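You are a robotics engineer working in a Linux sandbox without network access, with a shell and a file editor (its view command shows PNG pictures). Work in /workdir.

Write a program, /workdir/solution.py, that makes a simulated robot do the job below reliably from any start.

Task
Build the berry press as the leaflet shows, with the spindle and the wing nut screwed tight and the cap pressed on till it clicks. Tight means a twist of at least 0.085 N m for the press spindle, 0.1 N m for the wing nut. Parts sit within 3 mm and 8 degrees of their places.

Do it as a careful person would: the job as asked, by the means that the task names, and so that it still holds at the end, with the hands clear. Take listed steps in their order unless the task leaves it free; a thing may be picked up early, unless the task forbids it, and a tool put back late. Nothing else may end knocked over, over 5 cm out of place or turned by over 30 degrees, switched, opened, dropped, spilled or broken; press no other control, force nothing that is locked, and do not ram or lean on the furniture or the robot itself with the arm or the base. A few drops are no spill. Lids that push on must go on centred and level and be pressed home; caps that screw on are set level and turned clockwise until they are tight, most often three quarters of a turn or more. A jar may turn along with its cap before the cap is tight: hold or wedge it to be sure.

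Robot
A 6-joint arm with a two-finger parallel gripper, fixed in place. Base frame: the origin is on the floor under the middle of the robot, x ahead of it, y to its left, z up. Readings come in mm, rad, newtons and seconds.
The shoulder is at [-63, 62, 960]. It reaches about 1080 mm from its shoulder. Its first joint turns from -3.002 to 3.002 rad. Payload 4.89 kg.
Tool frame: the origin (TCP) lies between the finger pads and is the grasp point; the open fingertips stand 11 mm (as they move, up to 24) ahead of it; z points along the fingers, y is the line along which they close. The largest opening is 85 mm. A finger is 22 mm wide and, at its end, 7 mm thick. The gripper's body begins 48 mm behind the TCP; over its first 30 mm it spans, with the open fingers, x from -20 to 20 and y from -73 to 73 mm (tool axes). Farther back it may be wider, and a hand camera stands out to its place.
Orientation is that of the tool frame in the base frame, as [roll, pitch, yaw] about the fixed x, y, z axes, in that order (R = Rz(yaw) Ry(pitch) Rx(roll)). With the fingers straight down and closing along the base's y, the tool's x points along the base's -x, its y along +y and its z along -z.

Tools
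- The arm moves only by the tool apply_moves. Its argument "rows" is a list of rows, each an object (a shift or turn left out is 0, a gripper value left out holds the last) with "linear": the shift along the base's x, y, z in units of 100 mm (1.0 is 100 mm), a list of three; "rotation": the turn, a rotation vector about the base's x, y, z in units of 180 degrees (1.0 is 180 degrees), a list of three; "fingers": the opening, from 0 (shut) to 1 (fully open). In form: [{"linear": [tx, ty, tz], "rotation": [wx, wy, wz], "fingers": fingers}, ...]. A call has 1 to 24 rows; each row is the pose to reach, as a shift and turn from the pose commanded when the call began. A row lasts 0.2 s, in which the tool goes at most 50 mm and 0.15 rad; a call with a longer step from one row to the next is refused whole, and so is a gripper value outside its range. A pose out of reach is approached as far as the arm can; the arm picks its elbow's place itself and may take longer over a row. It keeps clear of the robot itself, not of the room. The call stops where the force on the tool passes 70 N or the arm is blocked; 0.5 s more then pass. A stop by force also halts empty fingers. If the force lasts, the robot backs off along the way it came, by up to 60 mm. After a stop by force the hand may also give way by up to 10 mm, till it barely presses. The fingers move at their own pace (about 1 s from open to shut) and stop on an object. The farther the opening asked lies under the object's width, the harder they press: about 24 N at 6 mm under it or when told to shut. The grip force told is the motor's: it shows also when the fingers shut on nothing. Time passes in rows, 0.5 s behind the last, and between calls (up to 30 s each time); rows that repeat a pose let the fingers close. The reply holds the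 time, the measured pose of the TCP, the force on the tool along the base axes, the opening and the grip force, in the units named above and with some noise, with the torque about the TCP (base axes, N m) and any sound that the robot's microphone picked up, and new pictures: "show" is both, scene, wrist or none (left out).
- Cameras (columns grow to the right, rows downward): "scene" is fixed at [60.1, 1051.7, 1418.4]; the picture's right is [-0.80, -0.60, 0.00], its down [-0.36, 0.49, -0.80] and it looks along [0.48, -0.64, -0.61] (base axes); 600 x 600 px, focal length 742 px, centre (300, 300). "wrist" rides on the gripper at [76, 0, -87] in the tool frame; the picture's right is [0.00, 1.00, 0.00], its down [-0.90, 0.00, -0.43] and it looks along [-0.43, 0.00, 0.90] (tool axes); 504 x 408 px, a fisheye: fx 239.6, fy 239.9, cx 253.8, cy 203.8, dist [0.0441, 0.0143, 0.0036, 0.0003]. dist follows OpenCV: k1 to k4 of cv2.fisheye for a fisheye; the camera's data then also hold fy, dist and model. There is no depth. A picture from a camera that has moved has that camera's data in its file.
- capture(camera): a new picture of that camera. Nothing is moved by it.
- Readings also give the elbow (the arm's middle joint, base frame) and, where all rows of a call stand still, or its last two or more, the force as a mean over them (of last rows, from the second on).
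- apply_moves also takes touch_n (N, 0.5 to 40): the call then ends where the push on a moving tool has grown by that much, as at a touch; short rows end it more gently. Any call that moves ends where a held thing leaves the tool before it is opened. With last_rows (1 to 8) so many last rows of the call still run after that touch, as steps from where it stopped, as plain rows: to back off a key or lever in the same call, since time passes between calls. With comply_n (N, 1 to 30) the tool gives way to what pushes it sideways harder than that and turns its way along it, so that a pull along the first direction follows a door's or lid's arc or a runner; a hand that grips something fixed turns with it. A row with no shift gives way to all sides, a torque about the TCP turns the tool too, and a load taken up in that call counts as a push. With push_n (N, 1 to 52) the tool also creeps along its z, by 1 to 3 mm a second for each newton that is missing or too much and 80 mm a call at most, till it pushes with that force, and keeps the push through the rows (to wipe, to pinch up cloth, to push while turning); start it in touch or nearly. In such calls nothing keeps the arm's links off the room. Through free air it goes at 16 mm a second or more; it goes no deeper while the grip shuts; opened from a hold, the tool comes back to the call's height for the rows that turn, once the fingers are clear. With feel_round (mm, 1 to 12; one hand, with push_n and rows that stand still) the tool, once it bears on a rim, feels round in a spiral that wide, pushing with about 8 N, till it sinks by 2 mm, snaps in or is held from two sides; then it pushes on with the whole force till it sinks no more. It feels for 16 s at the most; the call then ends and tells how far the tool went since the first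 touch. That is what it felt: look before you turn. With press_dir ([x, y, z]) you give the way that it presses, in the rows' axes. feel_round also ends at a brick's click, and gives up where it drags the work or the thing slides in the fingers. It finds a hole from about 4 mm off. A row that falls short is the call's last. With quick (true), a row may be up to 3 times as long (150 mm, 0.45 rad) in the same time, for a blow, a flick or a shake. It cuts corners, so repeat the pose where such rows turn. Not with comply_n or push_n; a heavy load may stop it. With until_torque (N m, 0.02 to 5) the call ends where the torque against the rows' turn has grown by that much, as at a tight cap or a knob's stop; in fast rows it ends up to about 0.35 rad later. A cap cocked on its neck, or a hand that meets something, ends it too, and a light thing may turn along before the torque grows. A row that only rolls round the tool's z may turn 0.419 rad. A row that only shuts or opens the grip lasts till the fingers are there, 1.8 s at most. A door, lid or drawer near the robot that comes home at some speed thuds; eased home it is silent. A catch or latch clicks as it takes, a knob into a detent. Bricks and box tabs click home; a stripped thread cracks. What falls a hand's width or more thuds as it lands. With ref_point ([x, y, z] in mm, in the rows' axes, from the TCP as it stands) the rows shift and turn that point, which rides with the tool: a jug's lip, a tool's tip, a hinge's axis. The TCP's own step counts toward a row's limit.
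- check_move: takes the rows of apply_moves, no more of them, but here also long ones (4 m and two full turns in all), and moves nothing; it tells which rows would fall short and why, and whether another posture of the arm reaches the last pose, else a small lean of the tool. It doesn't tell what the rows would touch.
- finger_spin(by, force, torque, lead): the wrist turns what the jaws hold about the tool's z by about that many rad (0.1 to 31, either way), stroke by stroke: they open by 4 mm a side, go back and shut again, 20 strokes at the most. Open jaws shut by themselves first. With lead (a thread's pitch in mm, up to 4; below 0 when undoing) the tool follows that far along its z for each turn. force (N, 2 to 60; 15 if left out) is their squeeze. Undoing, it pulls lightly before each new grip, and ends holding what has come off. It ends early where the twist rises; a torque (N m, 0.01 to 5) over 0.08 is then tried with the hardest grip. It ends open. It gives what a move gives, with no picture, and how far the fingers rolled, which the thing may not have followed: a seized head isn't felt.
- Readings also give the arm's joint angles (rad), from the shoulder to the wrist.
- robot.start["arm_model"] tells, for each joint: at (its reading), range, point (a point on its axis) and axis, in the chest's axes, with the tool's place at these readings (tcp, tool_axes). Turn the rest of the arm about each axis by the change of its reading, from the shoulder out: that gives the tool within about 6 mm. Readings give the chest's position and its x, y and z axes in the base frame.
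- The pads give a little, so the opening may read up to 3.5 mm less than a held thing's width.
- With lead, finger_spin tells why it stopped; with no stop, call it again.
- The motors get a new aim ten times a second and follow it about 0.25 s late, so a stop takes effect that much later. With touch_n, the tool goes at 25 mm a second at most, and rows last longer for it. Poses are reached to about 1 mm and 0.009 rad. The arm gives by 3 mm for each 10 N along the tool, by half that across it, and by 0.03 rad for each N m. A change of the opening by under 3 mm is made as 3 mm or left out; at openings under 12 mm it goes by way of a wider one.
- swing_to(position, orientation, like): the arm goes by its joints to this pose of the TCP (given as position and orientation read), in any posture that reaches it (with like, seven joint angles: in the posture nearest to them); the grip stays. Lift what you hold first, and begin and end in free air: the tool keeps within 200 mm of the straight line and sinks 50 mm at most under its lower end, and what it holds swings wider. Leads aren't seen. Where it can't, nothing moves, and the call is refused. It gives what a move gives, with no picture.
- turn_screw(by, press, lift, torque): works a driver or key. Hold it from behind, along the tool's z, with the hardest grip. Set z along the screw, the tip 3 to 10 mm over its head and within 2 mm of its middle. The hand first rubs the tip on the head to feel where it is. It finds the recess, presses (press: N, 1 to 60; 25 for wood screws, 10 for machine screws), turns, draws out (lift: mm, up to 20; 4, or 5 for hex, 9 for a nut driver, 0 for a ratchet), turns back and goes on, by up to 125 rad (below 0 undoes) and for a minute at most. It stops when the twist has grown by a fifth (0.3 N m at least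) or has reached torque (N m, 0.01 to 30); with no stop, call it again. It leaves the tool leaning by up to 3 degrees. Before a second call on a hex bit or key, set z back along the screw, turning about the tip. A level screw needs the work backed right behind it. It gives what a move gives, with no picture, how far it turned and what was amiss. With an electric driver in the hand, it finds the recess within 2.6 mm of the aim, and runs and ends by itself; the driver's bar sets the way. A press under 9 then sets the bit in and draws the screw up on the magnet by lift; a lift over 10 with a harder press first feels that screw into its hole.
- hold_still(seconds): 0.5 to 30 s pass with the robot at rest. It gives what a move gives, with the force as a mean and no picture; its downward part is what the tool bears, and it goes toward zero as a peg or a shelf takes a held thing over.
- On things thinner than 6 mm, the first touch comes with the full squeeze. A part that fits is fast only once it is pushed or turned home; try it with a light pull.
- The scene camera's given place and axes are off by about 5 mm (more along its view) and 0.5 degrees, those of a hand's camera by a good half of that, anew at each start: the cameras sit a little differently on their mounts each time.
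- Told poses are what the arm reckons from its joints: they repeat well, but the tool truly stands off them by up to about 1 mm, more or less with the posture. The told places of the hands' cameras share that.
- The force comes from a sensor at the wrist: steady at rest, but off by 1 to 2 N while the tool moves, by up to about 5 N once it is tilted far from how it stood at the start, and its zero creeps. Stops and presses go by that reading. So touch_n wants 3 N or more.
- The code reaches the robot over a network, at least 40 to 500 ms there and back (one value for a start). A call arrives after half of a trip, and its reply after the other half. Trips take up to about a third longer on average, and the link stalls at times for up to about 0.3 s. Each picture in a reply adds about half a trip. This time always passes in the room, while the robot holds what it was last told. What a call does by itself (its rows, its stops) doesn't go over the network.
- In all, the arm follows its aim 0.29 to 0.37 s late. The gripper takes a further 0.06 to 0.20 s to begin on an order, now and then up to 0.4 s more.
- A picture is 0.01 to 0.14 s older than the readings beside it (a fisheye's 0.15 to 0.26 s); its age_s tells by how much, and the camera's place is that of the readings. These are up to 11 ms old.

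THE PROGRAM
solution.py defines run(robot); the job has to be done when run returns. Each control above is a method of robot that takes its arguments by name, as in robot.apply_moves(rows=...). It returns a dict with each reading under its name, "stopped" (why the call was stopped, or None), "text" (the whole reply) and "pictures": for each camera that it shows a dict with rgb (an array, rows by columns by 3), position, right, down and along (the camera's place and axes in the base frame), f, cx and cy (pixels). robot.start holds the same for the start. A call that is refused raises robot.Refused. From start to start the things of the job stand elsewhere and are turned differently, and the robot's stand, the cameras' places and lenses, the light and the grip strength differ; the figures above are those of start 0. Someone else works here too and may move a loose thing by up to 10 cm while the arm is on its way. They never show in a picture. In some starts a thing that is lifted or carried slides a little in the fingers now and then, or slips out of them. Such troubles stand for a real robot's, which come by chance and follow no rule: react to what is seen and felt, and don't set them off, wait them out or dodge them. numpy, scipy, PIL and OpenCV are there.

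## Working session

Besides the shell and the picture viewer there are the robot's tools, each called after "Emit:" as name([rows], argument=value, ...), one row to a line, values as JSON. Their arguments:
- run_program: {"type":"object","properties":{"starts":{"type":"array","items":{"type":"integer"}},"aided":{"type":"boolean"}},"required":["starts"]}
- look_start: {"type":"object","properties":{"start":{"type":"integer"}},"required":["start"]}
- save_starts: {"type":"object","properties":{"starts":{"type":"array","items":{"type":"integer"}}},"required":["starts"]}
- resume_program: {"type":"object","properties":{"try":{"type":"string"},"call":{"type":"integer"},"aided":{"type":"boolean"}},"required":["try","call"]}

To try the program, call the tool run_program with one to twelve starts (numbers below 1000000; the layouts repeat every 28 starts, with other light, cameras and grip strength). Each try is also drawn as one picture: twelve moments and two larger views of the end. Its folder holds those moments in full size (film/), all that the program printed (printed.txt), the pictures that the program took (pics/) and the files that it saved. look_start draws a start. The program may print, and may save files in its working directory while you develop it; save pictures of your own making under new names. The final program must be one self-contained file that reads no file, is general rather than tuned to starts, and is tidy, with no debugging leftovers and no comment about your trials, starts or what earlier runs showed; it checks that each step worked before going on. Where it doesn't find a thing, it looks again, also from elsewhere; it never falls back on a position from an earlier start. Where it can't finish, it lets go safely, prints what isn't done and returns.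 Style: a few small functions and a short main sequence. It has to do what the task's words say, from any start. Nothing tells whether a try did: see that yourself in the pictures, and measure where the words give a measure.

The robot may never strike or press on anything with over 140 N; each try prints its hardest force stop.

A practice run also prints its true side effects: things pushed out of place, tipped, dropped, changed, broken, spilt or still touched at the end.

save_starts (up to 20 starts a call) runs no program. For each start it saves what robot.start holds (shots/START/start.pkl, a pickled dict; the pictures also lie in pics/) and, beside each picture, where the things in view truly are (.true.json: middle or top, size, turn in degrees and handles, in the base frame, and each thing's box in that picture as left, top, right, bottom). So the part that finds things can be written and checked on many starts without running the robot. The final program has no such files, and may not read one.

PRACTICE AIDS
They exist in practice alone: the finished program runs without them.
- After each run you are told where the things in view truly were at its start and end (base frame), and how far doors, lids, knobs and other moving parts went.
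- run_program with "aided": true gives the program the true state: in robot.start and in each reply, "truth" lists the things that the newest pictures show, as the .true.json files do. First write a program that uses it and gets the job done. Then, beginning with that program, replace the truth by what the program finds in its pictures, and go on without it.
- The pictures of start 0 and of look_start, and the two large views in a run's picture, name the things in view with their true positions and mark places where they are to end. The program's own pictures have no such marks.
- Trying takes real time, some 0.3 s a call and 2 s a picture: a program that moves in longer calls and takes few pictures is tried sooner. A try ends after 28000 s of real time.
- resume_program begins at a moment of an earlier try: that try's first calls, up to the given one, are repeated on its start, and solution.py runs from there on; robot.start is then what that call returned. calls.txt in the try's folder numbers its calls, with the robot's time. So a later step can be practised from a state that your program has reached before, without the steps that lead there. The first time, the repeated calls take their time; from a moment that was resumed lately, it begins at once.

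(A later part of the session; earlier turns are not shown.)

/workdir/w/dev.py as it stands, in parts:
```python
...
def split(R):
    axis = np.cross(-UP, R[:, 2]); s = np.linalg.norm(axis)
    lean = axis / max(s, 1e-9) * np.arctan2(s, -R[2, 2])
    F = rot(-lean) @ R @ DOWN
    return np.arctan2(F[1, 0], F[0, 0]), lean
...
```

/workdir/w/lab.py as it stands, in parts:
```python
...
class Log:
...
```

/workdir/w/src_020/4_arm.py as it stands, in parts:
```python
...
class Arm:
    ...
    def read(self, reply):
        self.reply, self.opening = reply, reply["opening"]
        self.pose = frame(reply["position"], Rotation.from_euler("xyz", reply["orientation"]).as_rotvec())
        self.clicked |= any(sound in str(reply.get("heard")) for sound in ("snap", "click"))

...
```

Emit:
run_program(starts=[22,26,3,8,15,21], aided=true)

```text
start 22: the program ran to its end; ended at 959 s after 428 calls; force stops 0; side effects: none; picture: runs/021_start22/film.png
truly, at the start (base frame, mm): iron press pan middle [362.0, 542.0, 769.0], turned 13.0 degrees; oak stave middle [325.0, 850.0, 785.0], turned 0.0 degrees; oak stave middle [325.0, 805.0, 785.0], turned 0.0 degrees; oak stave middle [325.0, 760.0, 785.0], turned 0.0 degrees; oak stave middle [325.0, 715.0, 785.0], turned 0.0 degrees; oak stave middle [325.0, 670.0, 785.0], turned 0.0 degrees; oak stave middle [385.0, 850.0, 785.0], turned 0.0 degrees; oak stave middle [385.0, 805.0, 785.0], turned 0.0 degrees; oak stave middle [385.0, 760.0, 785.0], turned 0.0 degrees; oak stave middle [385.0, 715.0, 785.0], turned 0.0 degrees; oak stave middle [385.0, 670.0, 785.0], turned 0.0 degrees; steel hoop middle [495.0, 760.0, 757.0], turned -90.0 degrees; pressing plate middle [505.0, 260.0, 783.0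], turned -90.0 degrees; pressing block middle [400.0, 355.0, 757.0], turned -90.0 degrees; pressing block middle [300.0, 369.0, 757.0], turned 1.0 degrees; thrust washer middle [425.0, 95.0, 744.0], turned -87.0 degrees
truly, at the end (base frame, mm): iron press pan middle [362.0, 542.0, 769.0], turned 13.0 degrees; oak stave middle [365.0, 600.0, 809.0], turned -5.0 degrees; oak stave middle [328.0, 516.0, 809.0], turned 138.0 degrees; oak stave middle [392.0, 589.0, 809.0], turned 139.0 degrees; oak stave middle [313.0, 542.0, 809.0], turned 103.0 degrees; oak stave middle [405.0, 534.0, 809.0], turned 67.0 degrees; oak stave middle [407.0, 562.0, 809.0], turned -77.0 degrees; oak stave middle [316.0, 571.0, 809.0], turned 67.0 degrees; oak stave middle [385.0, 511.0, 809.0], turned 31.0 degrees; oak stave middle [335.0, 594.0, 809.0], turned 31.0 degrees; oak stave middle [356.0, 504.0, 809.0], turned -5.0 degrees; steel hoop middle [361.0, 553.0, 835.0], turned 13.0 degrees; pressing plate middle [360.0, 552.0, 817.0], turned -77.0 degrees; pressing block middle [360.0, 553.0, 857.0], turned -167.0 degrees; pressing block middle [361.0, 553.0, 871.0], turned 103.0 degrees; thrust washer middle [360.0, 553.0, 882.0], turned -43.0 degrees
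yaw -90.9 tilt 0.0 s 0.60 d[-0.1  0.1  0.1] r[ 0.  0. -0.] [0.57, 0.59]
[ 840.6 c356]   grip w 27.5 yaw -1 lean 0 gap 2.8 | yaw 43 lean 0 gap 2.9 |
[ 844.1 c358]   stayed washer True d[-0.2  0.1  0. ] r[0. 0. 0.] s 0.52
[ 846.4 c359]   feel -0.2  [ 0.3 -0.1] F [0.0, -1.3, 0.9] o 41.3
[ 854.1 c363]   load d[0. 0. 0.] r[0. 0. 0.] o 28.1 TRUE [-0.4 -0.2 -0. ] tilt 0 (nom 0)
[ 854.1 c363]   stayed pan True d[0.4 0.1 0. ] r[ 0.   0.  -0.1] s 0.35
[ 859.4 c365]   feel 2.3 touch [-0.2  0.2] F [0.1, -1.3, 2.0] o 28.1
[ 867.0 c371]   SITS washer True d[-0.2  0.8 -0.2] r[-0.2 -0.3  0. ] s 0.53
[ 873.3 c375] measure True 0.13 wing nut [307.2 139.  746.7] yaw 108.8 tilt 14.5 s 0.51 d[ 0.5 -1.4  1.4] r[-0.7 -4.2 -1.4] [0.48, 0.52]
[ 873.3 c375]   grip w 26 yaw -71 lean 14 gap 2.8 | yaw 13 lean 0 gap 6.0 |
Trying again: the arm stopped on its way (None).
[ 885.7 c382] measure True 0.13 wing nut [306.9 139.  746.8] yaw 108.8 tilt 14.4 s 0.51 d[0.1 0.3 0.2] r[ 0.2 -0.   0. ] [0.52, 0.48]
[ 885.7 c382]   grip w 26 yaw -71 lean 14 gap 2.8 | yaw 13 lean 0 gap 6.0 |
Trying again: the arm stopped on its way (None).
[ 898.6 c389] measure True 0.14 wing nut [306.9 139.2 746.6] yaw 108.9 tilt 14.7 s 0.50 d[ 0.1 -0.1 -0.3] r[ 0.  -0.3  0.1] [0.51, 0.47]
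[ 898.6 c389]   grip w 26 yaw -71 lean 15 gap 2.6 | yaw 13 lean 0 gap 6.0 |
Trying again: the arm stopped on its way (None).
[ 911.8 c396] measure False 0.00 wing nut [306.9 139.2 746.6] yaw 108.9 tilt 14.7 s 0.50 d[-0.  0.  0.] r[-0. -0.  0.] []
[ 925.8 c406] measure True 0.56 wing nut [321.2  41.3 740. ] yaw 111.3 tilt 0.0 s 0.56 d[0.3 0.1 0. ] r[0.  0.  0.4] [0.55, 0.55]
[ 925.8 c406]   grip w 26 yaw -69 lean 0 gap 3.2 | yaw 13 lean 0 gap 6.0 |
Trying again: the arm stopped on its way (None).
[ 937.1 c413] measure True 0.54 wing nut [321.1  41.5 740. ] yaw 111.3 tilt 0.0 s 0.54 d[ 0.1  0.1 -0. ] r[0.  0.  0.1] [0.54, 0.53]
[ 937.1 c413]   grip w 26 yaw -69 lean 0 gap 3.2 | yaw 13 lean 0 gap 6.0 |
[ 940.9 c415]   stayed wing nut True d[-0.3  0.3  0. ] r[0. 0. 0.] s 0.53
[ 942.0 c416]   feel 27.8  [2.1 1.9] F [0.9, -1.7, 0.4] o 39.6
Trying again: the fingers missed the wing nut.
[ 950.2 c422] measure True 0.54 wing nut [321.2  41.2 739.9] yaw 111.3 tilt 0.0 s 0.54 d[-0.3 -0.  -0.2] r[ 0.   0.  -0.1] [0.56, 0.5]
[ 950.2 c422]   grip w 26 yaw -69 lean 0 gap 3.0 | yaw 13 lean 0 gap 6.0 |
Trying again: the arm stopped on its way (None).
Stopped: the wing nut could not be fitted. Not done: wing nut, cap.
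[ 959.3 c428] cpu 59 views 130

start 26: the program ran to its end; ended at 1275 s after 524 calls; force stops 0; side effects: none; picture: runs/021_start26/film.png
truly, at the start (base frame, mm): iron press pan middle [325.0, 554.0, 769.0], turned 81.0 degrees; oak stave middle [325.0, 850.0, 785.0], turned 0.0 degrees; oak stave middle [325.0, 805.0, 785.0], turned 0.0 degrees; oak stave middle [325.0, 760.0, 785.0], turned 0.0 degrees; oak stave middle [325.0, 715.0, 785.0], turned 0.0 degrees; oak stave middle [325.0, 670.0, 785.0], turned 0.0 degrees; oak stave middle [385.0, 850.0, 785.0], turned 0.0 degrees; oak stave middle [385.0, 805.0, 785.0], turned 0.0 degrees; oak stave middle [385.0, 760.0, 785.0], turned 0.0 degrees; oak stave middle [385.0, 715.0, 785.0], turned 0.0 degrees; oak stave middle [385.0, 670.0, 785.0], turned 0.0 degrees; steel hoop middle [495.0, 760.0, 757.0], turned -90.0 degrees; pressing plate middle [505.0, 260.0, 783.0], turned -90.0 degrees; pressing block middle [400.0, 355.0, 757.0], turned -90.0 degrees; pressing block middle [299.0, 343.0, 757.0], turned 125.0 degrees; thrust washer middle [400.0, 265.0, 754.0], turned -90.0 degrees
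truly, at the end (base frame, mm): iron press pan middle [325.0, 554.0, 769.0], turned 81.0 degrees; oak stave middle [272.0, 578.0, 809.0], turned 63.0 degrees; oak stave middle [337.0, 512.0, 809.0], turned 27.0 degrees; oak stave middle [293.0, 599.0, 809.0], turned 27.0 degrees; oak stave middle [307.0, 508.0, 809.0], turned -9.0 degrees; oak stave middle [350.0, 590.0, 809.0], turned 134.0 degrees; oak stave middle [322.0, 604.0, 809.0], turned -10.0 degrees; oak stave middle [281.0, 521.0, 809.0], turned 135.0 degrees; oak stave middle [363.0, 563.0, 809.0], turned 99.0 degrees; oak stave middle [267.0, 548.0, 809.0], turned 99.0 degrees; oak stave middle [358.0, 533.0, 809.0], turned 63.0 degrees; steel hoop middle [315.0, 556.0, 835.0], turned 81.0 degrees; pressing plate middle [315.0, 556.0, 817.0], turned -69.0 degrees; pressing block middle [315.0, 555.0, 857.0], turned -99.0 degrees; pressing block middle [315.0, 555.0, 871.0], turned -9.0 degrees; thrust washer middle [315.0, 555.0, 882.0], turned -69.0 degrees
.07, 0.03, 0.07] o 26.1 []
[1008.5 c393]    call apply_moves {'touch_n': 4} stopped: stopped in row 4: the force on the tool changed by as much as was asked; the commanded pose now lies on the row's line, as far along as the tool got heard: None [314.7, 556.5, 921.2] F [0.3, 0.1, 0.6] T [-0.02, 0.06, 0.03] o 26.1 []
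[1151.4 c465]    call apply_moves {'until_torque': 0.18} stopped: stopped in row 5: the torque grew by the amount asked; the commanded pose is now the measured one heard: None [314.3, 556.2, 911.8] F [-0.3, 0.4, 1.5] T [-0.1, 0.04, -0.09] o 25.2 []
[1162.6 c472]   SITS wing nut True d[ 0.4 -0.3  0.5] r[-0.3 -0.1  1.2] s 0.36
[1171.2 c476] measure True 0.53 cap [433.4 107.2 761. ] yaw -15.0 tilt 178.2 s 0.63 d[ 0.2  0.8 -2.2] r[ 0.2 -1.8 -0. ] [0.61, 0.56]
[1171.2 c476]   grip w 21.6 yaw -30 lean 40 gap 5.6 | yaw -30 lean 50 gap 3.1 |
[1177.8 c478]   stayed cap True d[ 2.   0.9 -0.1] r[0. 0. 0.] s 0.44
[1181.1 c479]   feel 0.5  [ 0.2 -0.1] F [0.4, 1.6, 0.8] o 35.7
[1191.4 c483]   feel 2.5 touch [-0.  0.] F [0.1, 1.3, 1.8] o 21.9
[1201.8 c489] measure True 0.51 cap [431.7 190.5 760.6] yaw 150.1 tilt 90.0 s 0.51 d[0.1 0.2 1.3] r[  3.2  -1.5 179.7] [0.45, 0.52]
[1201.8 c489]   grip w 21.6 yaw -30 lean 50 gap 3.0 | yaw -30 lean 40 gap 3.1 |
[1207.4 c491]   stayed cap True d[ 0.   0.8 -1.2] r[ 0.4  0.  -0. ] s 0.57
[1210.7 c492]   feel -0.1  [-0.2 -0.7] F [0.7, 1.9, 0.6] o 35.7
[1221.1 c496]   feel 2.2 touch [-0.7 -0.1] F [-0.3, 1.4, 2.1] o 21.9
[1231.3 c502] measure True 0.67 cap [424.6 194.3 749.9] yaw -0.0 tilt 0.0 s 0.67 d[-0.  -0.2  0.5] r[  -0.1    0.1 -150.1] [0.64, 0.64]
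[1231.3 c502]   grip w 21.6 yaw -0 lean 0 gap 7.1 | yaw 51 lean 0 gap 8.2 |
[1234.9 c504]   stayed cap True d[ 0.1 -0.2  0. ] r[0. 0. 0.] s 0.59
[1238.1 c505]   feel 0.5  [0.  0.2] F [0.1, 0.5, 0.8] o 35.7
[1245.8 c509]   load d[0. 0. 0.] r[ 0.  0. -0.] o 21.9 
[1245.8 c509]   stayed pan True d[-0.3 -0.2  0. ] r[0.  0.  0.1] s 0.30
[1250.5 c511]   feel 1.4 touch [ 0.2 -0. ] F [1.1, 0.7, 0.5] o 21.9
[1259.3 c516]   feel 4.6 touch [0.2 0.4] F [1.1, 0.3, 1.3] o 0.0
[1261.9 c517]    call apply_moves {'push_n': 15} stopped: None heard: None [314.7, 557.0, 947.6] F [-0.7, -1.9, 15.6] T [-0.09, 0.23, 0.04] o 0.0 []
[1264.5 c518]    call apply_moves {'push_n': 30} stopped: None heard: snap [314.4, 556.7, 946.5] F [-2.2, -3.6, 29.4] T [-0.2, 0.26, 0.05] o 0.0 []
[1272.4 c523]   SITS cap True d[ 0.3 -0.1 -0. ] r[ 0.8  1.5 -0. ] s 0.46
The press is built.
[1274.4 c524] cpu 64 views 133

start 3: the program ran to its end; ended at 1265 s after 516 calls; force stops 0; side effects: none; picture: runs/021_start3/film.png
truly, at the start (base frame, mm): iron press pan middle [533.0, 615.0, 769.0], turned -90.0 degrees; oak stave middle [375.0, 900.0, 785.0], turned 0.0 degrees; oak stave middle [375.0, 855.0, 785.0], turned 0.0 degrees; oak stave middle [375.0, 810.0, 785.0], turned 0.0 degrees; oak stave middle [375.0, 765.0, 785.0], turned 0.0 degrees; oak stave middle [375.0, 720.0, 785.0], turned 0.0 degrees; oak stave middle [435.0, 900.0, 785.0], turned 0.0 degrees; oak stave middle [435.0, 855.0, 785.0], turned 0.0 degrees; oak stave middle [435.0, 810.0, 785.0], turned 0.0 degrees; oak stave middle [435.0, 765.0, 785.0], turned 0.0 degrees; oak stave middle [435.0, 720.0, 785.0], turned 0.0 degrees; steel hoop middle [545.0, 810.0, 757.0], turned -90.0 degrees; pressing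 plate middle [555.0, 310.0, 783.0], turned -90.0 degrees; pressing block middle [450.0, 405.0, 757.0], turned -90.0 degrees; pressing block middle [340.0, 422.0, 757.0], turned -24.0 degrees; thrust washer middle [525.0, 192.0, 750.0], turned -121.0 degrees
truly, at the end (base frame, mm): iron press pan middle [533.0, 615.0, 769.0], turned -90.0 degrees; oak stave middle [590.0, 600.0, 809.0], turned -108.0 degrees; oak stave middle [515.0, 654.0, 809.0], turned 36.0 degrees; oak stave middle [572.0, 575.0, 809.0], turned 36.0 degrees; oak stave middle [544.0, 664.0, 809.0], turned 0.0 degrees; oak stave middle [515.0, 576.0, 809.0], turned -36.0 degrees; oak stave middle [543.0, 566.0, 809.0], turned -180.0 degrees; oak stave middle [572.0, 655.0, 809.0], turned -36.0 degrees; oak stave middle [498.0, 600.0, 809.0], turned 108.0 degrees; oak stave middle [590.0, 629.0, 809.0], turned 108.0 degrees; oak stave middle [497.0, 630.0, 809.0], turned 72.0 degrees; steel hoop middle [544.0, 615.0, 835.0], turned 90.0 degrees; pressing plate middle [544.0, 615.0, 817.0], turned -90.0 degrees; pressing block middle [543.0, 615.0, 857.0], turned -90.0 degrees; pressing block middle [543.0, 615.0, 871.0], turned 0.0 degrees; thrust washer middle [543.0, 615.0, 882.0], turned 153.0 degrees
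 0.7 0. ] r[0.  0.  0.2] s 0.33
[1009.1 c390]   feel 0.1  [ 0.2 -0.5] F [2.2, -3.6, 1.2] o 28.1
[1020.0 c396]   SITS washer True d[-0.2  0.  -0.7] r[ 0.2 -0.6 -0. ] s 0.43
[1027.7 c400] measure True 0.50 wing nut [359.4 237.  749.9] yaw 85.0 tilt 0.0 s 0.50 d[-0.3 -0.4 -0.1] r[ 0.   0.  -2.9] [0.5, 0.48]
[1027.7 c400]   grip w 26 yaw 85 lean 0 gap 3.1 | yaw 90 lean 0 gap 6.0 |
[1032.6 c402]   stayed wing nut True d[0.3 0.2 0. ] r[ 0.   0.  -0.1] s 0.50
[1035.9 c403]   feel 0.0  [-0.1 -0.2] F [-0.6, -0.6, -0.6] o 39.6
[1043.6 c407]   load d[0. 0. 0.] r[0. 0. 0.] o 26.0 
[1043.6 c407]   stayed pan True d[-0.1  0.6  0. ] r[ 0.  0. -0.] s 0.35
[1048.6 c409]   feel 2.2 touch [-0.3  0.1] F [-0.8, -0.9, -0.1] o 26.0
[1054.3 c410]    call apply_moves {'push_n': 5} stopped: None heard: None [543.4, 615.6, 919.7] F [-1.6, -1.5, 4.5] T [0.1, -0.02, 0.01] o 26.0 []
[1056.1 c411]    call apply_moves {'touch_n': 4} stopped: stopped in row 5: the force on the tool changed by as much as was asked; the commanded pose now lies on the row's line, as far along as the tool got heard: None [543.4, 615.6, 919.7] F [-0.9, -1.2, -2.1] T [0.14, -0.02, -0.02] o 26.0 []
[1202.3 c483]    call apply_moves {'until_torque': 0.18} stopped: stopped in row 5: the torque grew by the amount asked; the commanded pose is now the measured one heard: None [543.5, 615.0, 911.6] F [-0.8, -0.7, 0.2] T [0.1, -0.08, -0.16] o 25.3 []
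[1213.3 c490]   SITS wing nut True d[ 0.  -0.5  0.9] r[-0.  -0.2  0.6] s 0.37
[1221.8 c494] measure True 0.64 cap [433.2 131.1 739.9] yaw 0.0 tilt 0.0 s 0.64 d[-0.  -0.4 -0. ] r[-0.  0. -0.] [0.61, 0.6]
[1221.8 c494]   grip w 21.6 yaw 0 lean 0 gap 7.1 | yaw 30 lean 0 gap 8.2 |
[1225.6 c496]   stayed cap True d[-0.4 -0.1  0. ] r[0. 0. 0.] s 0.58
[1228.7 c497]   feel 0.9  [ 0.2 -0.5] F [-0.6, -1.0, -0.1] o 36.1
[1236.8 c501]   load d[0. 0. 0.] r[0. 0. 0.] o 22.1 
[1236.8 c501]   stayed pan True d[0.2 0.4 0. ] r[0.  0.  0.1] s 0.28
[1241.3 c503]   feel 1.4 touch [-0.1  0.1] F [-0.1, -0.5, -0.7] o 22.1
[1250.3 c508]   feel 5.3 touch [0.3 0.2] F [-0.7, -1.0, 0.5] o 0.0
[1252.9 c509]    call apply_moves {'push_n': 15} stopped: None heard: None [544.6, 615.7, 948.1] F [-1.7, -1.8, 14.3] T [0.13, -0.03, 0.01] o 0.0 []
[1255.5 c510]    call apply_moves {'push_n': 30} stopped: None heard: snap [544.4, 615.5, 946.8] F [-3.7, -3.7, 28.5] T [0.0, 0.11, 0.0] o 0.0 []
[1263.4 c515]   SITS cap True d[0.5 0.6 0. ] r[-1.1 -0.4 -0. ] s 0.43
The press is built.
[1265.3 c516] cpu 90 views 139

start 8: the program ran to its end; ended at 1113 s after 524 calls; force stops 0; side effects: none; picture: runs/021_start8/film.png
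truly, at the start (base frame, mm): iron press pan middle [531.0, 548.0, 769.0], turned -172.0 degrees; oak stave middle [375.0, 850.0, 785.0], turned 0.0 degrees; oak stave middle [375.0, 805.0, 785.0], turned 0.0 degrees; oak stave middle [375.0, 760.0, 785.0], turned 0.0 degrees; oak stave middle [375.0, 715.0, 785.0], turned 0.0 degrees; oak stave middle [375.0, 670.0, 785.0], turned 0.0 degrees; oak stave middle [435.0, 850.0, 785.0], turned 0.0 degrees; oak stave middle [435.0, 805.0, 785.0], turned 0.0 degrees; oak stave middle [435.0, 760.0, 785.0], turned 0.0 degrees; oak stave middle [435.0, 715.0, 785.0], turned 0.0 degrees; oak stave middle [435.0, 670.0, 785.0], turned 0.0 degrees; steel hoop middle [545.0, 760.0, 757.0], turned -90.0 degrees; pressing plate middle [430.0, 109.0, 773.0], turned 87.0 degrees; pressing block middle [450.0, 355.0, 757.0], turned -90.0 degrees; pressing block middle [380.0, 355.0, 757.0], turned -90.0 degrees; thrust washer middle [556.0, 145.0, 751.0], turned 72.0 degrees
truly, at the end (base frame, mm): iron press pan middle [531.0, 548.0, 769.0], turned -172.0 degrees; oak stave middle [524.0, 490.0, 809.0], turned -11.0 degrees; oak stave middle [567.0, 573.0, 809.0], turned -46.0 degrees; oak stave middle [498.0, 505.0, 809.0], turned -47.0 degrees; oak stave middle [580.0, 545.0, 809.0], turned 98.0 degrees; oak stave middle [490.0, 561.0, 809.0], turned 62.0 degrees; oak stave middle [485.0, 532.0, 809.0], turned -82.0 degrees; oak stave middle [576.0, 515.0, 809.0], turned 62.0 degrees; oak stave middle [511.0, 581.0, 809.0], turned 26.0 degrees; oak stave middle [554.0, 494.0, 809.0], turned 26.0 degrees; oak stave middle [540.0, 586.0, 809.0], turned -10.0 degrees; steel hoop middle [534.0, 539.0, 835.0], turned 8.0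 degrees; pressing plate middle [532.0, 538.0, 817.0], turned 124.0 degrees; pressing block middle [533.0, 538.0, 857.0], turned -172.0 degrees; pressing block middle [533.0, 538.0, 871.0], turned -82.0 degrees; thrust washer middle [533.0, 538.0, 882.0], turned 62.0 degrees
0. 0.] []
[ 917.2 c407] measure True 0.51 wing nut [397.1 264.7 750. ] yaw 102.5 tilt 0.0 s 0.51 d[ 0.3 -0.3  0. ] r[ 0.  0. -2.] [0.47, 0.53]
[ 917.2 c407]   grip w 26 yaw 102 lean 0 gap 3.2 | yaw 8 lean 0 gap 6.0 |
[ 922.0 c409]   stayed wing nut True d[0.3 0.5 0. ] r[0.  0.  0.1] s 0.50
[ 924.6 c410]   feel -0.3  [-0.2 -0. ] F [0.7, -0.5, -0.3] o 40.5
[ 931.0 c414]   load d[0. 0. 0.] r[ 0.  0. -0.] o 25.5 
[ 931.0 c414]   stayed pan True d[-0.5 -0.7  0. ] r[0. 0. 0.] s 0.29
[ 934.9 c416]   feel 3.1 touch [-0.9  0.2] F [0.4, 0.2, 0.2] o 25.5
[ 940.4 c417]    call apply_moves {'push_n': 5} stopped: None heard: None [532.1, 538.3, 920.6] F [0.3, -0.9, 5.0] T [-0.01, 0.18, 0.02] o 25.5 []
[ 941.8 c418]    call apply_moves {'touch_n': 4} stopped: stopped in row 4: the force on the tool changed by as much as was asked; the commanded pose now lies on the row's line, as far along as the tool got heard: None [532.1, 538.3, 920.6] F [0.9, -0.6, -0.4] T [0.05, 0.13, 0.01] o 25.5 []
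[1061.2 c490]    call apply_moves {'until_torque': 0.18} stopped: stopped in row 4: the torque grew by the amount asked; the commanded pose is now the measured one heard: None [532.1, 538.0, 911.6] F [0.5, 0.6, -0.8] T [-0.09, 0.09, -0.3] o 25.2 []
[1070.0 c497]   SITS wing nut True d[-0.4  0.   0.1] r[-0.1  0.3  1.4] s 0.34
[1076.5 c501] measure True 0.65 cap [450.9 195.4 749.8] yaw 0.0 tilt 0.0 s 0.65 d[ 0.1  0.3 -0.1] r[0. 0. 0.] [0.61, 0.61]
[1076.5 c501]   grip w 21.6 yaw 0 lean 0 gap 7.0 | yaw 38 lean 0 gap 8.2 |
[1079.6 c503]   stayed cap True d[-0.1 -0.   0. ] r[0. 0. 0.] s 0.57
[1082.0 c504]   feel 0.4  [-0.6  0.8] F [0.6, -0.4, -0.3] o 35.5
[1088.3 c508]   load d[0. 0. 0.] r[0. 0. 0.] o 21.5 
[1088.3 c508]   stayed pan True d[-0.7 -0.1  0. ] r[ 0.   0.  -0.1] s 0.30
[1091.5 c510]   feel 8.4 touch [0.  0.1] F [0.2, 0.1, -0.2] o 21.5
[1093.7 c511]    call apply_moves {'push_n': 10, 'press_dir': [0, 0, -1]} stopped: None heard: None [532.5, 537.9, 934.1] F [1.5, 0.4, 10.1] T [-0.01, 0.2, 0.0] o 21.5 []
[1101.2 c516]   feel 5.1 touch [0.1 0.5] F [1.0, 0.4, 1.3] o 0.0
[1103.4 c517]    call apply_moves {'push_n': 15} stopped: None heard: None [533.1, 539.1, 948.1] F [-1.0, -1.0, 15.7] T [-0.08, 0.19, 0.01] o 0.0 []
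[1105.7 c518]    call apply_moves {'push_n': 30} stopped: None heard: snap [532.9, 538.9, 947.0] F [-4.2, -3.8, 31.3] T [-0.17, 0.26, 0.0] o 0.0 []
[1112.1 c523]   SITS cap True d[-0.4 -0.1  0.6] r[ 1.1 -1.4  0. ] s 0.35
The press is built.
[1113.3 c524] cpu 61 views 135

start 15: the program ran to its end; ended at 1121 s after 513 calls; force stops 0; side effects: none; picture: runs/021_start15/film.png
truly, at the start (base frame, mm): iron press pan middle [541.0, 476.0, 769.0], turned 0.0 degrees; oak stave middle [425.0, 800.0, 785.0], turned 0.0 degrees; oak stave middle [425.0, 755.0, 785.0], turned 0.0 degrees; oak stave middle [425.0, 710.0, 785.0], turned 0.0 degrees; oak stave middle [425.0, 665.0, 785.0], turned 0.0 degrees; oak stave middle [425.0, 620.0, 785.0], turned 0.0 degrees; oak stave middle [485.0, 800.0, 785.0], turned 0.0 degrees; oak stave middle [485.0, 755.0, 785.0], turned 0.0 degrees; oak stave middle [485.0, 710.0, 785.0], turned 0.0 degrees; oak stave middle [485.0, 665.0, 785.0], turned 0.0 degrees; oak stave middle [485.0, 620.0, 785.0], turned 0.0 degrees; steel hoop middle [595.0, 710.0, 757.0], turned -90.0 degrees; pressing plate middle [530.0, 54.0, 773.0], turned 50.0 degrees; pressing block middle [500.0, 305.0, 757.0], turned -90.0 degrees; pressing block middle [399.0, 384.0, 757.0], turned 51.0 degrees; thrust washer middle [377.0, 244.0, 753.0], turned 135.0 degrees
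truly, at the end (base frame, mm): iron press pan middle [541.0, 476.0, 769.0], turned 0.0 degrees; oak stave middle [557.0, 531.0, 809.0], turned -18.0 degrees; oak stave middle [502.0, 457.0, 809.0], turned -54.0 degrees; oak stave middle [581.0, 514.0, 809.0], turned -54.0 degrees; oak stave middle [493.0, 486.0, 809.0], turned 90.0 degrees; oak stave middle [581.0, 456.0, 809.0], turned 54.0 degrees; oak stave middle [590.0, 485.0, 809.0], turned -90.0 degrees; oak stave middle [502.0, 514.0, 809.0], turned 54.0 degrees; oak stave middle [556.0, 439.0, 809.0], turned 18.0 degrees; oak stave middle [526.0, 532.0, 809.0], turned 18.0 degrees; oak stave middle [526.0, 439.0, 809.0], turned -18.0 degrees; steel hoop middle [541.0, 485.0, 835.0], turned -1.0 degrees; pressing plate middle [541.0, 486.0, 817.0], turned 74.0 degrees; pressing block middle [542.0, 485.0, 857.0], turned 180.0 degrees; pressing block middle [542.0, 485.0, 871.0], turned 90.0 degrees; thrust washer middle [542.0, 486.0, 882.0], turned 165.0 degrees
rd: None [550.2, 490.8, 910.8] F [2.0, 3.2, 1.6] T [0.01, -0.15, 0.03] o 27.3 []
[ 906.6 c392]   SITS washer True d[ 1.   0.7 -1.5] r[-0.5  0.1  0. ] s 0.43
[ 912.9 c396] measure True 0.53 wing nut [431.1 184.3 749.9] yaw 90.2 tilt 0.0 s 0.53 d[ 0.5 -0.9 -0.4] r[ 0.   0.  -0.1] [0.51, 0.53]
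[ 912.9 c396]   grip w 26 yaw 90 lean 0 gap 3.1 | yaw -0 lean 0 gap 6.0 |
[ 917.7 c398]   stayed wing nut True d[-0.   0.5  0. ] r[ 0.   0.  -0.1] s 0.53
[ 920.4 c399]   feel -0.2  [0.2 0. ] F [-0.6, 0.0, -0.4] o 40.5
[ 927.3 c403]   load d[0. 0. 0.] r[ 0.  0. -0.] o 26.0 
[ 927.3 c403]   stayed pan True d[ 0. -1.  0.] r[ 0.   0.  -0.1] s 0.40
[ 931.6 c405]   feel 2.1 touch [-0.   0.2] F [-0.6, 0.4, -0.2] o 26.0
[ 937.1 c406]    call apply_moves {'push_n': 5} stopped: None heard: None [541.0, 486.3, 919.6] F [-3.1, 1.3, 5.9] T [-0.05, -0.03, 0.03] o 26.0 []
[ 938.6 c407]    call apply_moves {'touch_n': 4} stopped: stopped in row 4: the force on the tool changed by as much as was asked; the commanded pose now lies on the row's line, as far along as the tool got heard: None [540.9, 486.3, 919.7] F [-1.0, 0.5, -0.4] T [-0.04, -0.09, 0.01] o 26.0 []
[1064.8 c479]    call apply_moves {'until_torque': 0.18} stopped: stopped in row 4: the torque grew by the amount asked; the commanded pose is now the measured one heard: None [541.4, 484.9, 911.6] F [-0.5, 0.5, -0.9] T [-0.02, -0.1, -0.19] o 25.5 []
[1075.1 c487]   SITS wing nut True d[-0.1 -0.4  0.9] r[0.1 0.1 0.6] s 0.38
[1082.6 c491] measure True 0.53 cap [414.4  28.6 738.3] yaw -0.0 tilt 2.9 s 0.62 d[ 0.3 -0.1 -1.6] r[ 0.6  2.9 -0. ] [0.56, 0.62]
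[1082.6 c491]   grip w 21.6 yaw -0 lean 3 gap 4.7 | yaw 30 lean 0 gap 8.2 |
[1086.4 c493]   stayed cap True d[-0.2  0.7 -0. ] r[ 0. -0.  0.] s 0.66
[1089.2 c494]   feel -0.1  [-0.1 -0.5] F [0.2, 0.3, -0.5] o 35.6
[1096.5 c498]   load d[0. 0. 0.] r[0. 0. 0.] o 21.6 
[1096.5 c498]   stayed pan True d[ 0.2 -0.6  0. ] r[ 0.  0. -0.] s 0.28
[1100.3 c500]   feel 1.4 touch [0.5 0.7] F [0.8, 1.0, -0.7] o 21.6
[1107.8 c505]   feel 5.4 touch [-0.2 -0.4] F [0.0, 0.5, 0.3] o 0.0
[1110.2 c506]    call apply_moves {'push_n': 15} stopped: None heard: None [541.7, 484.8, 948.4] F [-1.5, 0.3, 15.2] T [-0.11, -0.01, 0.03] o 0.0 []
[1112.5 c507]    call apply_moves {'push_n': 30} stopped: None heard: snap [541.5, 485.0, 947.2] F [-5.5, -3.0, 29.6] T [-0.19, 0.11, 0.01] o 0.0 []
[1119.3 c512]   SITS cap True d[ 0.5 -0.1  0. ] r[-0.8  1.   0. ] s 0.30
The press is built.
[1120.8 c513] cpu 61 views 131

start 21: the program ran to its end; ended at 1124 s after 482 calls; force stops 0; side effects: none; picture: runs/021_start21/film.png
truly, at the start (base frame, mm): iron press pan middle [519.0, 565.0, 769.0], turned -84.0 degrees; oak stave middle [375.0, 850.0, 785.0], turned 0.0 degrees; oak stave middle [375.0, 805.0, 785.0], turned 0.0 degrees; oak stave middle [375.0, 760.0, 785.0], turned 0.0 degrees; oak stave middle [375.0, 715.0, 785.0], turned 0.0 degrees; oak stave middle [375.0, 670.0, 785.0], turned 0.0 degrees; oak stave middle [435.0, 850.0, 785.0], turned 0.0 degrees; oak stave middle [435.0, 805.0, 785.0], turned 0.0 degrees; oak stave middle [435.0, 760.0, 785.0], turned 0.0 degrees; oak stave middle [435.0, 715.0, 785.0], turned 0.0 degrees; oak stave middle [435.0, 670.0, 785.0], turned 0.0 degrees; steel hoop middle [545.0, 760.0, 757.0], turned -90.0 degrees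; pressing plate middle [555.0, 260.0, 783.0], turned -90.0 degrees; pressing block middle [450.0, 355.0, 757.0], turned -90.0 degrees; pressing block middle [351.0, 338.0, 757.0], turned -155.0 degrees; thrust washer middle [558.0, 143.0, 750.0], turned -48.0 degrees
truly, at the end (base frame, mm): iron press pan middle [519.0, 565.0, 769.0], turned -84.0 degrees; oak stave middle [577.0, 556.0, 809.0], turned -102.0 degrees; oak stave middle [496.0, 602.0, 809.0], turned 42.0 degrees; oak stave middle [561.0, 530.0, 809.0], turned 42.0 degrees; oak stave middle [523.0, 614.0, 809.0], turned 6.0 degrees; oak stave middle [504.0, 523.0, 809.0], turned -30.0 degrees; oak stave middle [534.0, 518.0, 809.0], turned 6.0 degrees; oak stave middle [553.0, 608.0, 809.0], turned -30.0 degrees; oak stave middle [484.0, 546.0, 809.0], turned 114.0 degrees; oak stave middle [573.0, 586.0, 809.0], turned 114.0 degrees; oak stave middle [481.0, 575.0, 809.0], turned 78.0 degrees; steel hoop middle [528.0, 565.0, 835.0], turned 96.0 degrees; pressing plate middle [529.0, 566.0, 817.0], turned -54.0 degrees; pressing block middle [529.0, 566.0, 857.0], turned -84.0 degrees; pressing block middle [529.0, 566.0, 871.0], turned -174.0 degrees; thrust washer middle [529.0, 566.0, 882.0], turned -73.0 degrees
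r[ 0.  0. -0.] s 0.35
[ 877.6 c354]   feel 1.1 touch [-0.  -0.5] F [0.2, 1.1, 1.7] o 27.2
[ 886.2 c360]   SITS washer True d[ 0.   0.3 -0.9] r[-0.3 -0.3  0. ] s 0.45
[ 893.2 c364] measure True 0.48 wing nut [332.9 236.1 750.1] yaw -4.3 tilt 0.0 s 0.48 d[-0.2 -0.  -0.3] r[0.  0.  0.1] [0.45, 0.5]
[ 893.2 c364]   grip w 26 yaw -4 lean 0 gap 3.2 | yaw 96 lean 0 gap 6.0 |
[ 896.9 c366]   stayed wing nut True d[ 0.2 -0.2  0. ] r[ 0.   0.  -0.1] s 0.48
[ 899.9 c367]   feel 0.1  [0.5 0.1] F [-0.3, 0.5, 1.3] o 40.0
[ 910.2 c372]   load d[0. 0. 0.] r[ 0.  0. -0.] o 26.0 
[ 910.2 c372]   stayed pan True d[ 0.1 -0.1  0. ] r[0.  0.  0.1] s 0.37
[ 914.8 c374]   feel 2.6 touch [ 0.4 -0. ] F [-0.5, 0.3, 0.9] o 26.0
[ 920.5 c375]    call apply_moves {'push_n': 5} stopped: None heard: None [529.0, 566.2, 920.4] F [-2.5, 2.8, 5.5] T [-0.05, 0.06, 0.02] o 26.0 []
[ 922.1 c376]    call apply_moves {'touch_n': 4} stopped: stopped in row 4: the force on the tool changed by as much as was asked; the commanded pose now lies on the row's line, as far along as the tool got heard: None [529.0, 566.3, 920.4] F [-0.6, 0.9, 0.3] T [-0.11, -0.03, -0.01] o 26.0 []
[1060.1 c448]    call apply_moves {'until_torque': 0.18} stopped: stopped in row 5: the torque grew by the amount asked; the commanded pose is now the measured one heard: None [528.7, 566.5, 912.5] F [0.7, 1.2, 1.4] T [-0.14, 0.04, -0.16] o 26.0 []
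[1070.5 c455]   SITS wing nut True d[-0.1  0.   0.7] r[ 0.2 -0.1  0.6] s 0.41
[1078.3 c459] measure True 0.58 cap [421.6 131.  739.8] yaw 0.0 tilt 0.0 s 0.58 d[ 0.1  0.  -0.2] r[0. 0. 0.] [0.62, 0.48]
[1078.3 c459]   grip w 21.6 yaw -90 lean 0 gap 7.0 | yaw 36 lean 0 gap 8.2 |
[1083.9 c461]   stayed cap True d[-0.2  0.2  0. ] r[0. 0. 0.] s 0.60
[1086.7 c462]   feel 0.1  [ 0.1 -0.4] F [-0.1, 0.8, 1.0] o 35.2
[1097.2 c467]   load d[0. 0. 0.] r[ 0.  0. -0.] o 21.6 
[1097.2 c467]   stayed pan True d[ 0.4 -0.3  0. ] r[ 0.   0.  -0.2] s 0.31
[1101.5 c469]   feel 1.4 touch [ 0.6 -0. ] F [-0.2, 0.8, 1.1] o 21.6
[1109.4 c474]   feel 5.3 touch [-0.2  0.2] F [-0.1, 0.7, 2.0] o 0.0
[1111.8 c475]    call apply_moves {'push_n': 15} stopped: None heard: None [528.4, 566.5, 948.6] F [-1.3, 0.3, 14.6] T [-0.13, 0.01, 0.02] o 0.0 []
[1114.3 c476]    call apply_moves {'push_n': 30} stopped: None heard: snap [528.0, 566.8, 947.4] F [-4.0, -2.8, 29.9] T [-0.13, 0.11, 0.01] o 0.0 []
[1121.6 c481]   SITS cap True d[ 0.2 -0.2 -0.8] r[-1.1 -1.1  0. ] s 0.48
The press is built.
[1123.5 c482] cpu 58 views 124
```

```bash
cd /workdir && cat > w/t36.py <<'E'
exec(open('/workdir/w/lab.py').read())
L=Log('021_start22')
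for c in (376,377,383,407,414,416,423):
    e=L.calls.get(c)
    if e:
        y=e[4]; print(c,y['position'],y['orientation'],y['joint angles'],[l for l in y['text'].split('\n') if l.split(':')[0] not in ('time','position','orientation','wrist_force','mean force','torque','opening','grip_force','joint angles','elbow','chest position','chest axes','truth')])
E
python3 w/t36.py | cut -c1-600; grep -h TIGHT runs/021*/printed.txt; grep -h "Trying" runs/021*/printed.txt; for s in 22 26 3 8 15 21; do awk '/measure.*spindle/{f=1} f{print} /SITS spindle/{if(f)exit}' runs/021_start$s/printed.txt | grep "feel\|touch_n\|push_n\|SITS" | sed 's/stopped in row \([0-9]*\):.*heard/row \1/' | cut -c1-170 | sed -n '2,5p;$p'; done
```

```text
376 [312.2, 116.0, 806.3] [3.019, -0.129, 2.278] [-0.255, -0.223, 0.0, 2.777, 2.519, 1.396, 0.614] ["out of reach, approached as far as the arm can: row 11 (row 11: the arm would meet the robot's body; short by 2.0 mm and 0.052 rad)", "joints allow a turn about the tool's z of: [2.443, -3.665]"]
377 [312.2, 116.0, 806.4] [3.019, -0.129, 2.278] [-0.255, -0.223, 0.0, 2.777, 2.519, 1.396, 0.613] ["joints allow a turn about the tool's z of: [2.443, -3.665]"]
383 [310.3, 136.2, 803.3] [3.025, -0.171, 2.136] [-0.199, -0.187, 0.0, 2.777, 2.557, 1.367, 0.813] ["out of reach, approached as far as the arm can: row 13 (row 13: the arm would meet the robot's body; short by 7.0 mm and 0.122 rad)", "joints allow a turn about the tool's z of: [2.094, -3.84]"]
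407 [322.6, 24.3, 801.5] [-3.142, 0.002, 2.223] [-0.44, -0.185, 0.0, 2.777, 2.592, 1.571, 0.478] ["out of reach, approached as far as the arm can: row 9 (row 9: the arm would meet the robot's body; short by 7.0 mm and 0.105 rad)", "joints allow a turn about the tool's z of: [2.443, -3.491]"]
414 [323.2, 43.4, 793.0] [3.141, -0.002, 1.99] [-0.363, -0.124, 0.0, 2.779, 2.653, 1.571, 0.789] ["out of reach, approached as far as the arm can: row 11 (row 11: the arm would meet the robot's body; short by 3.0 mm and 0.052 rad)", "joints allow a turn about the tool's z of: [2.269, -3.84]"]
416 [323.2, 43.4, 793.0] [3.141, -0.002, 1.99] [-0.363, -0.124, 0.0, 2.779, 2.653, 1.571, 0.789] ["out of reach, approached as far as the arm can: row 1 (row 1: the arm would meet the robot's body; short by 4.0 mm and 0.0 rad)", "joints allow a turn about the tool's z of: [2.269, -3.84]"]
423 [321.6, 23.5, 801.5] [-3.136, 0.004, 2.241] [-0.438, -0.187, 0.0, 2.777, 2.594, 1.578, 0.463] ["out of reach, approached as far as the arm can: row 9 (row 9: the arm would meet the robot's body; short by 8.0 mm and 0.122 rad)", "joints allow a turn about the tool's z of: [0.0, -3.491]"]
[ 742.2 c302] TIGHT [-0.02, 0.18, 0.15, 0.13, 0.12, 0.11, 0.1, 0.09, 0.07]
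[ 727.0 c277] TIGHT [-0.02, 0.17, 0.15, 0.15, 0.13, 0.18, 0.17, 0.14, 0.15]
[ 717.2 c286] TIGHT [0.02, 0.15, 0.13, 0.13, 0.12, 0.09, 0.09, 0.12, 0.13]
[ 794.0 c291] TIGHT [0.03, 0.25, 0.26, 0.21, 0.22, 0.19, 0.17, 0.18, 0.15]
[ 838.8 c307] TIGHT [0.0, 0.12, 0.11, 0.15, 0.15, 0.15, 0.15, 0.07, 0.16]
[ 734.0 c297] TIGHT [-0.05, 0.16, 0.26, 0.2, 0.2, 0.18, 0.17, 0.17, 0.15]
Trying again: the stave could not be lined up.
Trying again: the arm stopped on its way (None).
Trying again: the arm stopped on its way (None).
Trying again: the arm stopped on its way (None).
Trying again: the arm stopped on its way (None).
Trying again: the fingers missed the wing nut.
Trying again: the arm stopped on its way (None).
Trying again: the hoop has moved.
Trying again: the wing nut slipped out of the fingers.
[ 543.8 c268]   feel 2.9 touch [-0.2 -0.2] F [-0.3, -1.4, 1.4] o 13.9
[ 549.3 c269]    call apply_moves {'push_n': 5} stopped: None heard: None [359.8, 551.9, 907.7] F [-0.4, -0.7, 3.2] T [0.13, -0.09, 0.04] o 13.9 []
[ 550.6 c270]    call apply_moves {'touch_n': 4} stopped: row 4: None [359.8, 551.9, 907.7] F [-0.2, -0.7, -3.0] T [0.11, -0.07, 0.01] o 13.9 []
[ 725.0 c292]   SITS spindle True d[0.2 0.2 1.3] r[ 0.1 -0.4 -0. ] s 0.40
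[ 725.0 c292]   SITS spindle True d[0.2 0.2 1.3] r[ 0.1 -0.4 -0. ] s 0.40
[ 617.9 c273]   feel 3.1 touch [0.3 0.3] F [0.4, 0.5, -2.2] o 13.5
[ 623.7 c274]    call apply_moves {'push_n': 5} stopped: None heard: None [314.3, 556.7, 907.2] F [-1.5, 1.9, 3.1] T [-0.02, 0.12, 0.04] o 13.5 []
[ 625.3 c275]    call apply_moves {'touch_n': 4} stopped: row 4: None [314.2, 556.7, 907.2] F [0.3, 0.4, -3.0] T [-0.01, 0.06, 0.01] o 13.5 []
[ 803.1 c297]   SITS spindle True d[-0.1 -0.2  1.1] r[ 0.   0.4 -0. ] s 0.46
[ 803.1 c297]   SITS spindle True d[-0.1 -0.2  1.1] r[ 0.   0.4 -0. ] s 0.46
[ 657.9 c289]   feel 3.1 touch [-0.5  0.2] F [-0.4, -0.8, -2.5] o 14.0
[ 663.7 c290]    call apply_moves {'push_n': 5} stopped: None heard: None [544.1, 614.6, 907.5] F [-1.1, -2.3, 4.3] T [0.1, 0.12, 0.02] o 14.0 []
[ 665.4 c291]    call apply_moves {'touch_n': 4} stopped: row 5: None [544.1, 614.5, 907.5] F [0.3, -1.5, -4.7] T [0.15, 0.09, 0.0] o 14.0 []
[ 848.1 c313]   SITS spindle True d[0.1 0.  1.1] r[-0.3 -0.1 -0. ] s 0.42
[ 848.1 c313]   SITS spindle True d[0.1 0.  1.1] r[-0.3 -0.1 -0. ] s 0.42
[ 566.9 c279]   feel 2.9 touch [-0.8  0.6] F [0.9, -0.8, -2.7] o 13.5
[ 572.3 c280]    call apply_moves {'push_n': 5} stopped: None heard: None [532.5, 537.6, 907.7] F [1.6, -2.3, 3.7] T [-0.23, 0.11, 0.03] o 13.5 []
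[ 573.8 c281]    call apply_moves {'touch_n': 4} stopped: row 4: None [532.5, 537.5, 907.7] F [1.4, 0.2, -4.0] T [-0.05, 0.16, 0.03] o 13.5 []
[ 741.5 c303]   SITS spindle True d[-0.1 -0.1 -0.3] r[ 0.2 -0.4 -0. ] s 0.50
[ 741.5 c303]   SITS spindle True d[-0.1 -0.1 -0.3] r[ 0.2 -0.4 -0. ] s 0.50
[ 571.6 c284]   feel 2.6 touch [-0.3  1. ] F [-0.8, -0.2, -3.0] o 14.1
[ 577.1 c285]    call apply_moves {'push_n': 5} stopped: None heard: None [541.5, 485.9, 907.3] F [-1.6, -0.8, 2.6] T [0.02, -0.04, 0.03] o 14.1 []
[ 578.6 c286]    call apply_moves {'touch_n': 4} stopped: row 4: None [541.5, 485.9, 907.3] F [-0.8, -0.5, -4.2] T [0.05, -0.11, 0.0] o 14.1 []
[ 750.2 c308]   SITS spindle True d[ 0.3 -0.  -0.8] r[-0.1  0.1  0. ] s 0.43
[ 750.2 c308]   SITS spindle True d[ 0.3 -0.  -0.8] r[-0.1  0.1  0. ] s 0.43
[ 551.9 c259]   feel 2.6 touch [0.4 0.1] F [0.7, 0.9, -1.8] o 14.0
[ 557.5 c260]    call apply_moves {'push_n': 5} stopped: None heard: None [528.4, 566.7, 907.3] F [-0.5, 1.1, 4.1] T [-0.08, -0.07, 0.01] o 14.0 []
[ 559.3 c261]    call apply_moves {'touch_n': 4} stopped: row 4: None [528.4, 566.8, 907.3] F [-0.5, 0.5, -2.5] T [-0.1, -0.01, -0.02] o 14.0 []
[ 735.6 c283]   SITS spindle True d[ 0.   0.2 -0.1] r[-0.1  0.   0. ] s 0.40
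[ 735.6 c283]   SITS spindle True d[ 0.   0.2 -0.1] r[-0.1  0.   0. ] s 0.40
```

```bash
cd /workdir && for s in 22 26 3 8 15 21; do f=runs/021_start$s/printed.txt; grep -q "lined up\|has moved\|slipped" $f && { echo == $s; grep -B12 -A6 "lined up" $f;  grep -B3 -A4 "has moved\|slipped" $f; } | cut -c1-180; done
```

```text
== 26
[ 524.0 c232] measure True 0.57 hoop [493.7 760.3 749.6] yaw 90.4 tilt 0.0 s 0.57 d[ 0.3 -0.2 -0.2] r[0.  0.  0.3] [0.56, 0.56]
[ 524.0 c232]   grip w 12 yaw -90 lean 0 gap 2.2 | yaw 81 lean 0 gap 7.1 |
[ 532.7 c235]   stayed hoop False d[ 0.1 -0.8  0. ] r[ 0.   0.  -1.3] s 0.47
Trying again: the hoop has moved.
[ 547.4 c242] measure True 0.57 hoop [493.9 760.3 749.6] yaw 90.5 tilt 0.0 s 0.57 d[-0.1 -0.1  0.1] r[0.  0.  0.1] [0.56, 0.57]
[ 547.4 c242]   grip w 12 yaw -89 lean 0 gap 2.3 | yaw 81 lean 0 gap 7.1 |
[ 555.9 c245]   stayed hoop True d[-0.5  0.1  0. ] r[0.  0.  0.6] s 0.64
[ 559.1 c246]   feel -0.2  [-0.   0.2] F [0.3, 0.3, 0.9] o 25.5
== 8
[ 887.6 c387]   stayed wing nut True d[0.2 0.4 0. ] r[ 0.   0.  -0.2] s 0.55
[ 890.1 c388]   feel 0.5  [ 0.2 -0.5] F [0.7, -0.6, -0.1] o 40.5
[ 894.5 c391]    call apply_moves {} stopped: stopped in row 6: the held thing left the tool; the commanded pose is now the measured one heard: None [428.7, 330.8, 844.1] F [1.3, -
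Trying again: the wing nut slipped out of the fingers.
[ 904.0 c397] measure False 0.00 wing nut [428.6 331.1 750. ] yaw 102.1 tilt 0.0 s 1.00 d[0. 0. 0.] r[0. 0. 0.] []
[ 917.2 c407] measure True 0.51 wing nut [397.1 264.7 750. ] yaw 102.5 tilt 0.0 s 0.51 d[ 0.3 -0.3  0. ] r[ 0.  0. -2.] [0.47, 0.53]
[ 917.2 c407]   grip w 26 yaw 102 lean 0 gap 3.2 | yaw 8 lean 0 gap 6.0 |
[ 922.0 c409]   stayed wing nut True d[0.3 0.5 0. ] r[0.  0.  0.1] s 0.50
== 15
[ 102.3 c41]   stayed stave True d[0.3 0.1 0. ] r[0.  0.  0.2] s 0.51
[ 104.9 c42]   feel -0.4  [ 0.7 -0.6] F [0.1, -0.5, -0.2] o 35.6
[ 113.4 c46]   load d[-0.   5.4 -2.9] r[4.6 0.  0. ] o 22.0 TRUE [-0.5 -0.2  0.6] tilt 0 (nom 0)
[ 113.4 c46]   stayed pan True d[ 0.1 -0.   0. ] r[0.  0.  0.1] s 0.67
[ 115.5 c48]   load d[0. 0. 0.] r[ 0.  0. -0.] o 22.0 TRUE [-0.9  0.6  0.1] tilt 5 (nom 5)
[ 115.5 c48]   stayed pan True d[ 0.2 -0.2  0. ] r[0. 0. 0.] s 0.65
[ 117.8 c50]   load d[-0.   5.4 -2.4] r[4.6 0.  0. ] o 22.0 TRUE [-0.3  0.4 -0. ] tilt 1 (nom 0)
[ 117.8 c50]   stayed pan True d[0.3 0.1 0. ] r[0. 0. 0.] s 0.67
[ 120.1 c52]   load d[-0.   1.3 -2.5] r[1.1 0.  0. ] o 22.0 TRUE [-0.5  0.4 -0.2] tilt 5 (nom 5)
[ 120.1 c52]   stayed pan True d[ 0.1 -0.1  0. ] r[0.  0.  0.1] s 0.66
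[ 122.4 c54]   load d[0. 0. 0.] r[ 0.  0. -0.] o 22.0 TRUE [-0.6  0.1  0.5] tilt 1 (nom 1)
[ 122.4 c54]   stayed pan True d[0.4 0.1 0. ] r[0. 0. 0.] s 0.66
Trying again: the stave could not be lined up.
[ 126.0 c57]   load d[-0.   6.1 -2.4] r[5.2 0.  0. ] o 22.0 TRUE [0.1 0.9 0.2] tilt 1 (nom 0)
[ 126.0 c57]   stayed pan True d[ 0.2 -0.1  0. ] r[0. 0. 0.] s 0.67
[ 128.2 c59]   load d[-0.   5.4 -2.9] r[4.6 0.  0. ] o 22.0 TRUE [-0.2  0.1  0. ] tilt 5 (nom 5)
[ 128.2 c59]   stayed pan True d[ 0.  -0.1  0. ] r[0. 0. 0.] s 0.65
[ 131.6 c61]   feel 13.6 touch [0.2 0.1] F [0.4, -0.5, -0.7] o 22.0
[ 133.9 c62]    call apply_moves {'push_n': 10, 'press_dir': [0, 0, -1]} stopped: None heard: None [583.6, 485.5, 868.7] F [-0.2, -0.4, 10.5] T [0.16, -0.18, 0.06] o 22.0 []
```

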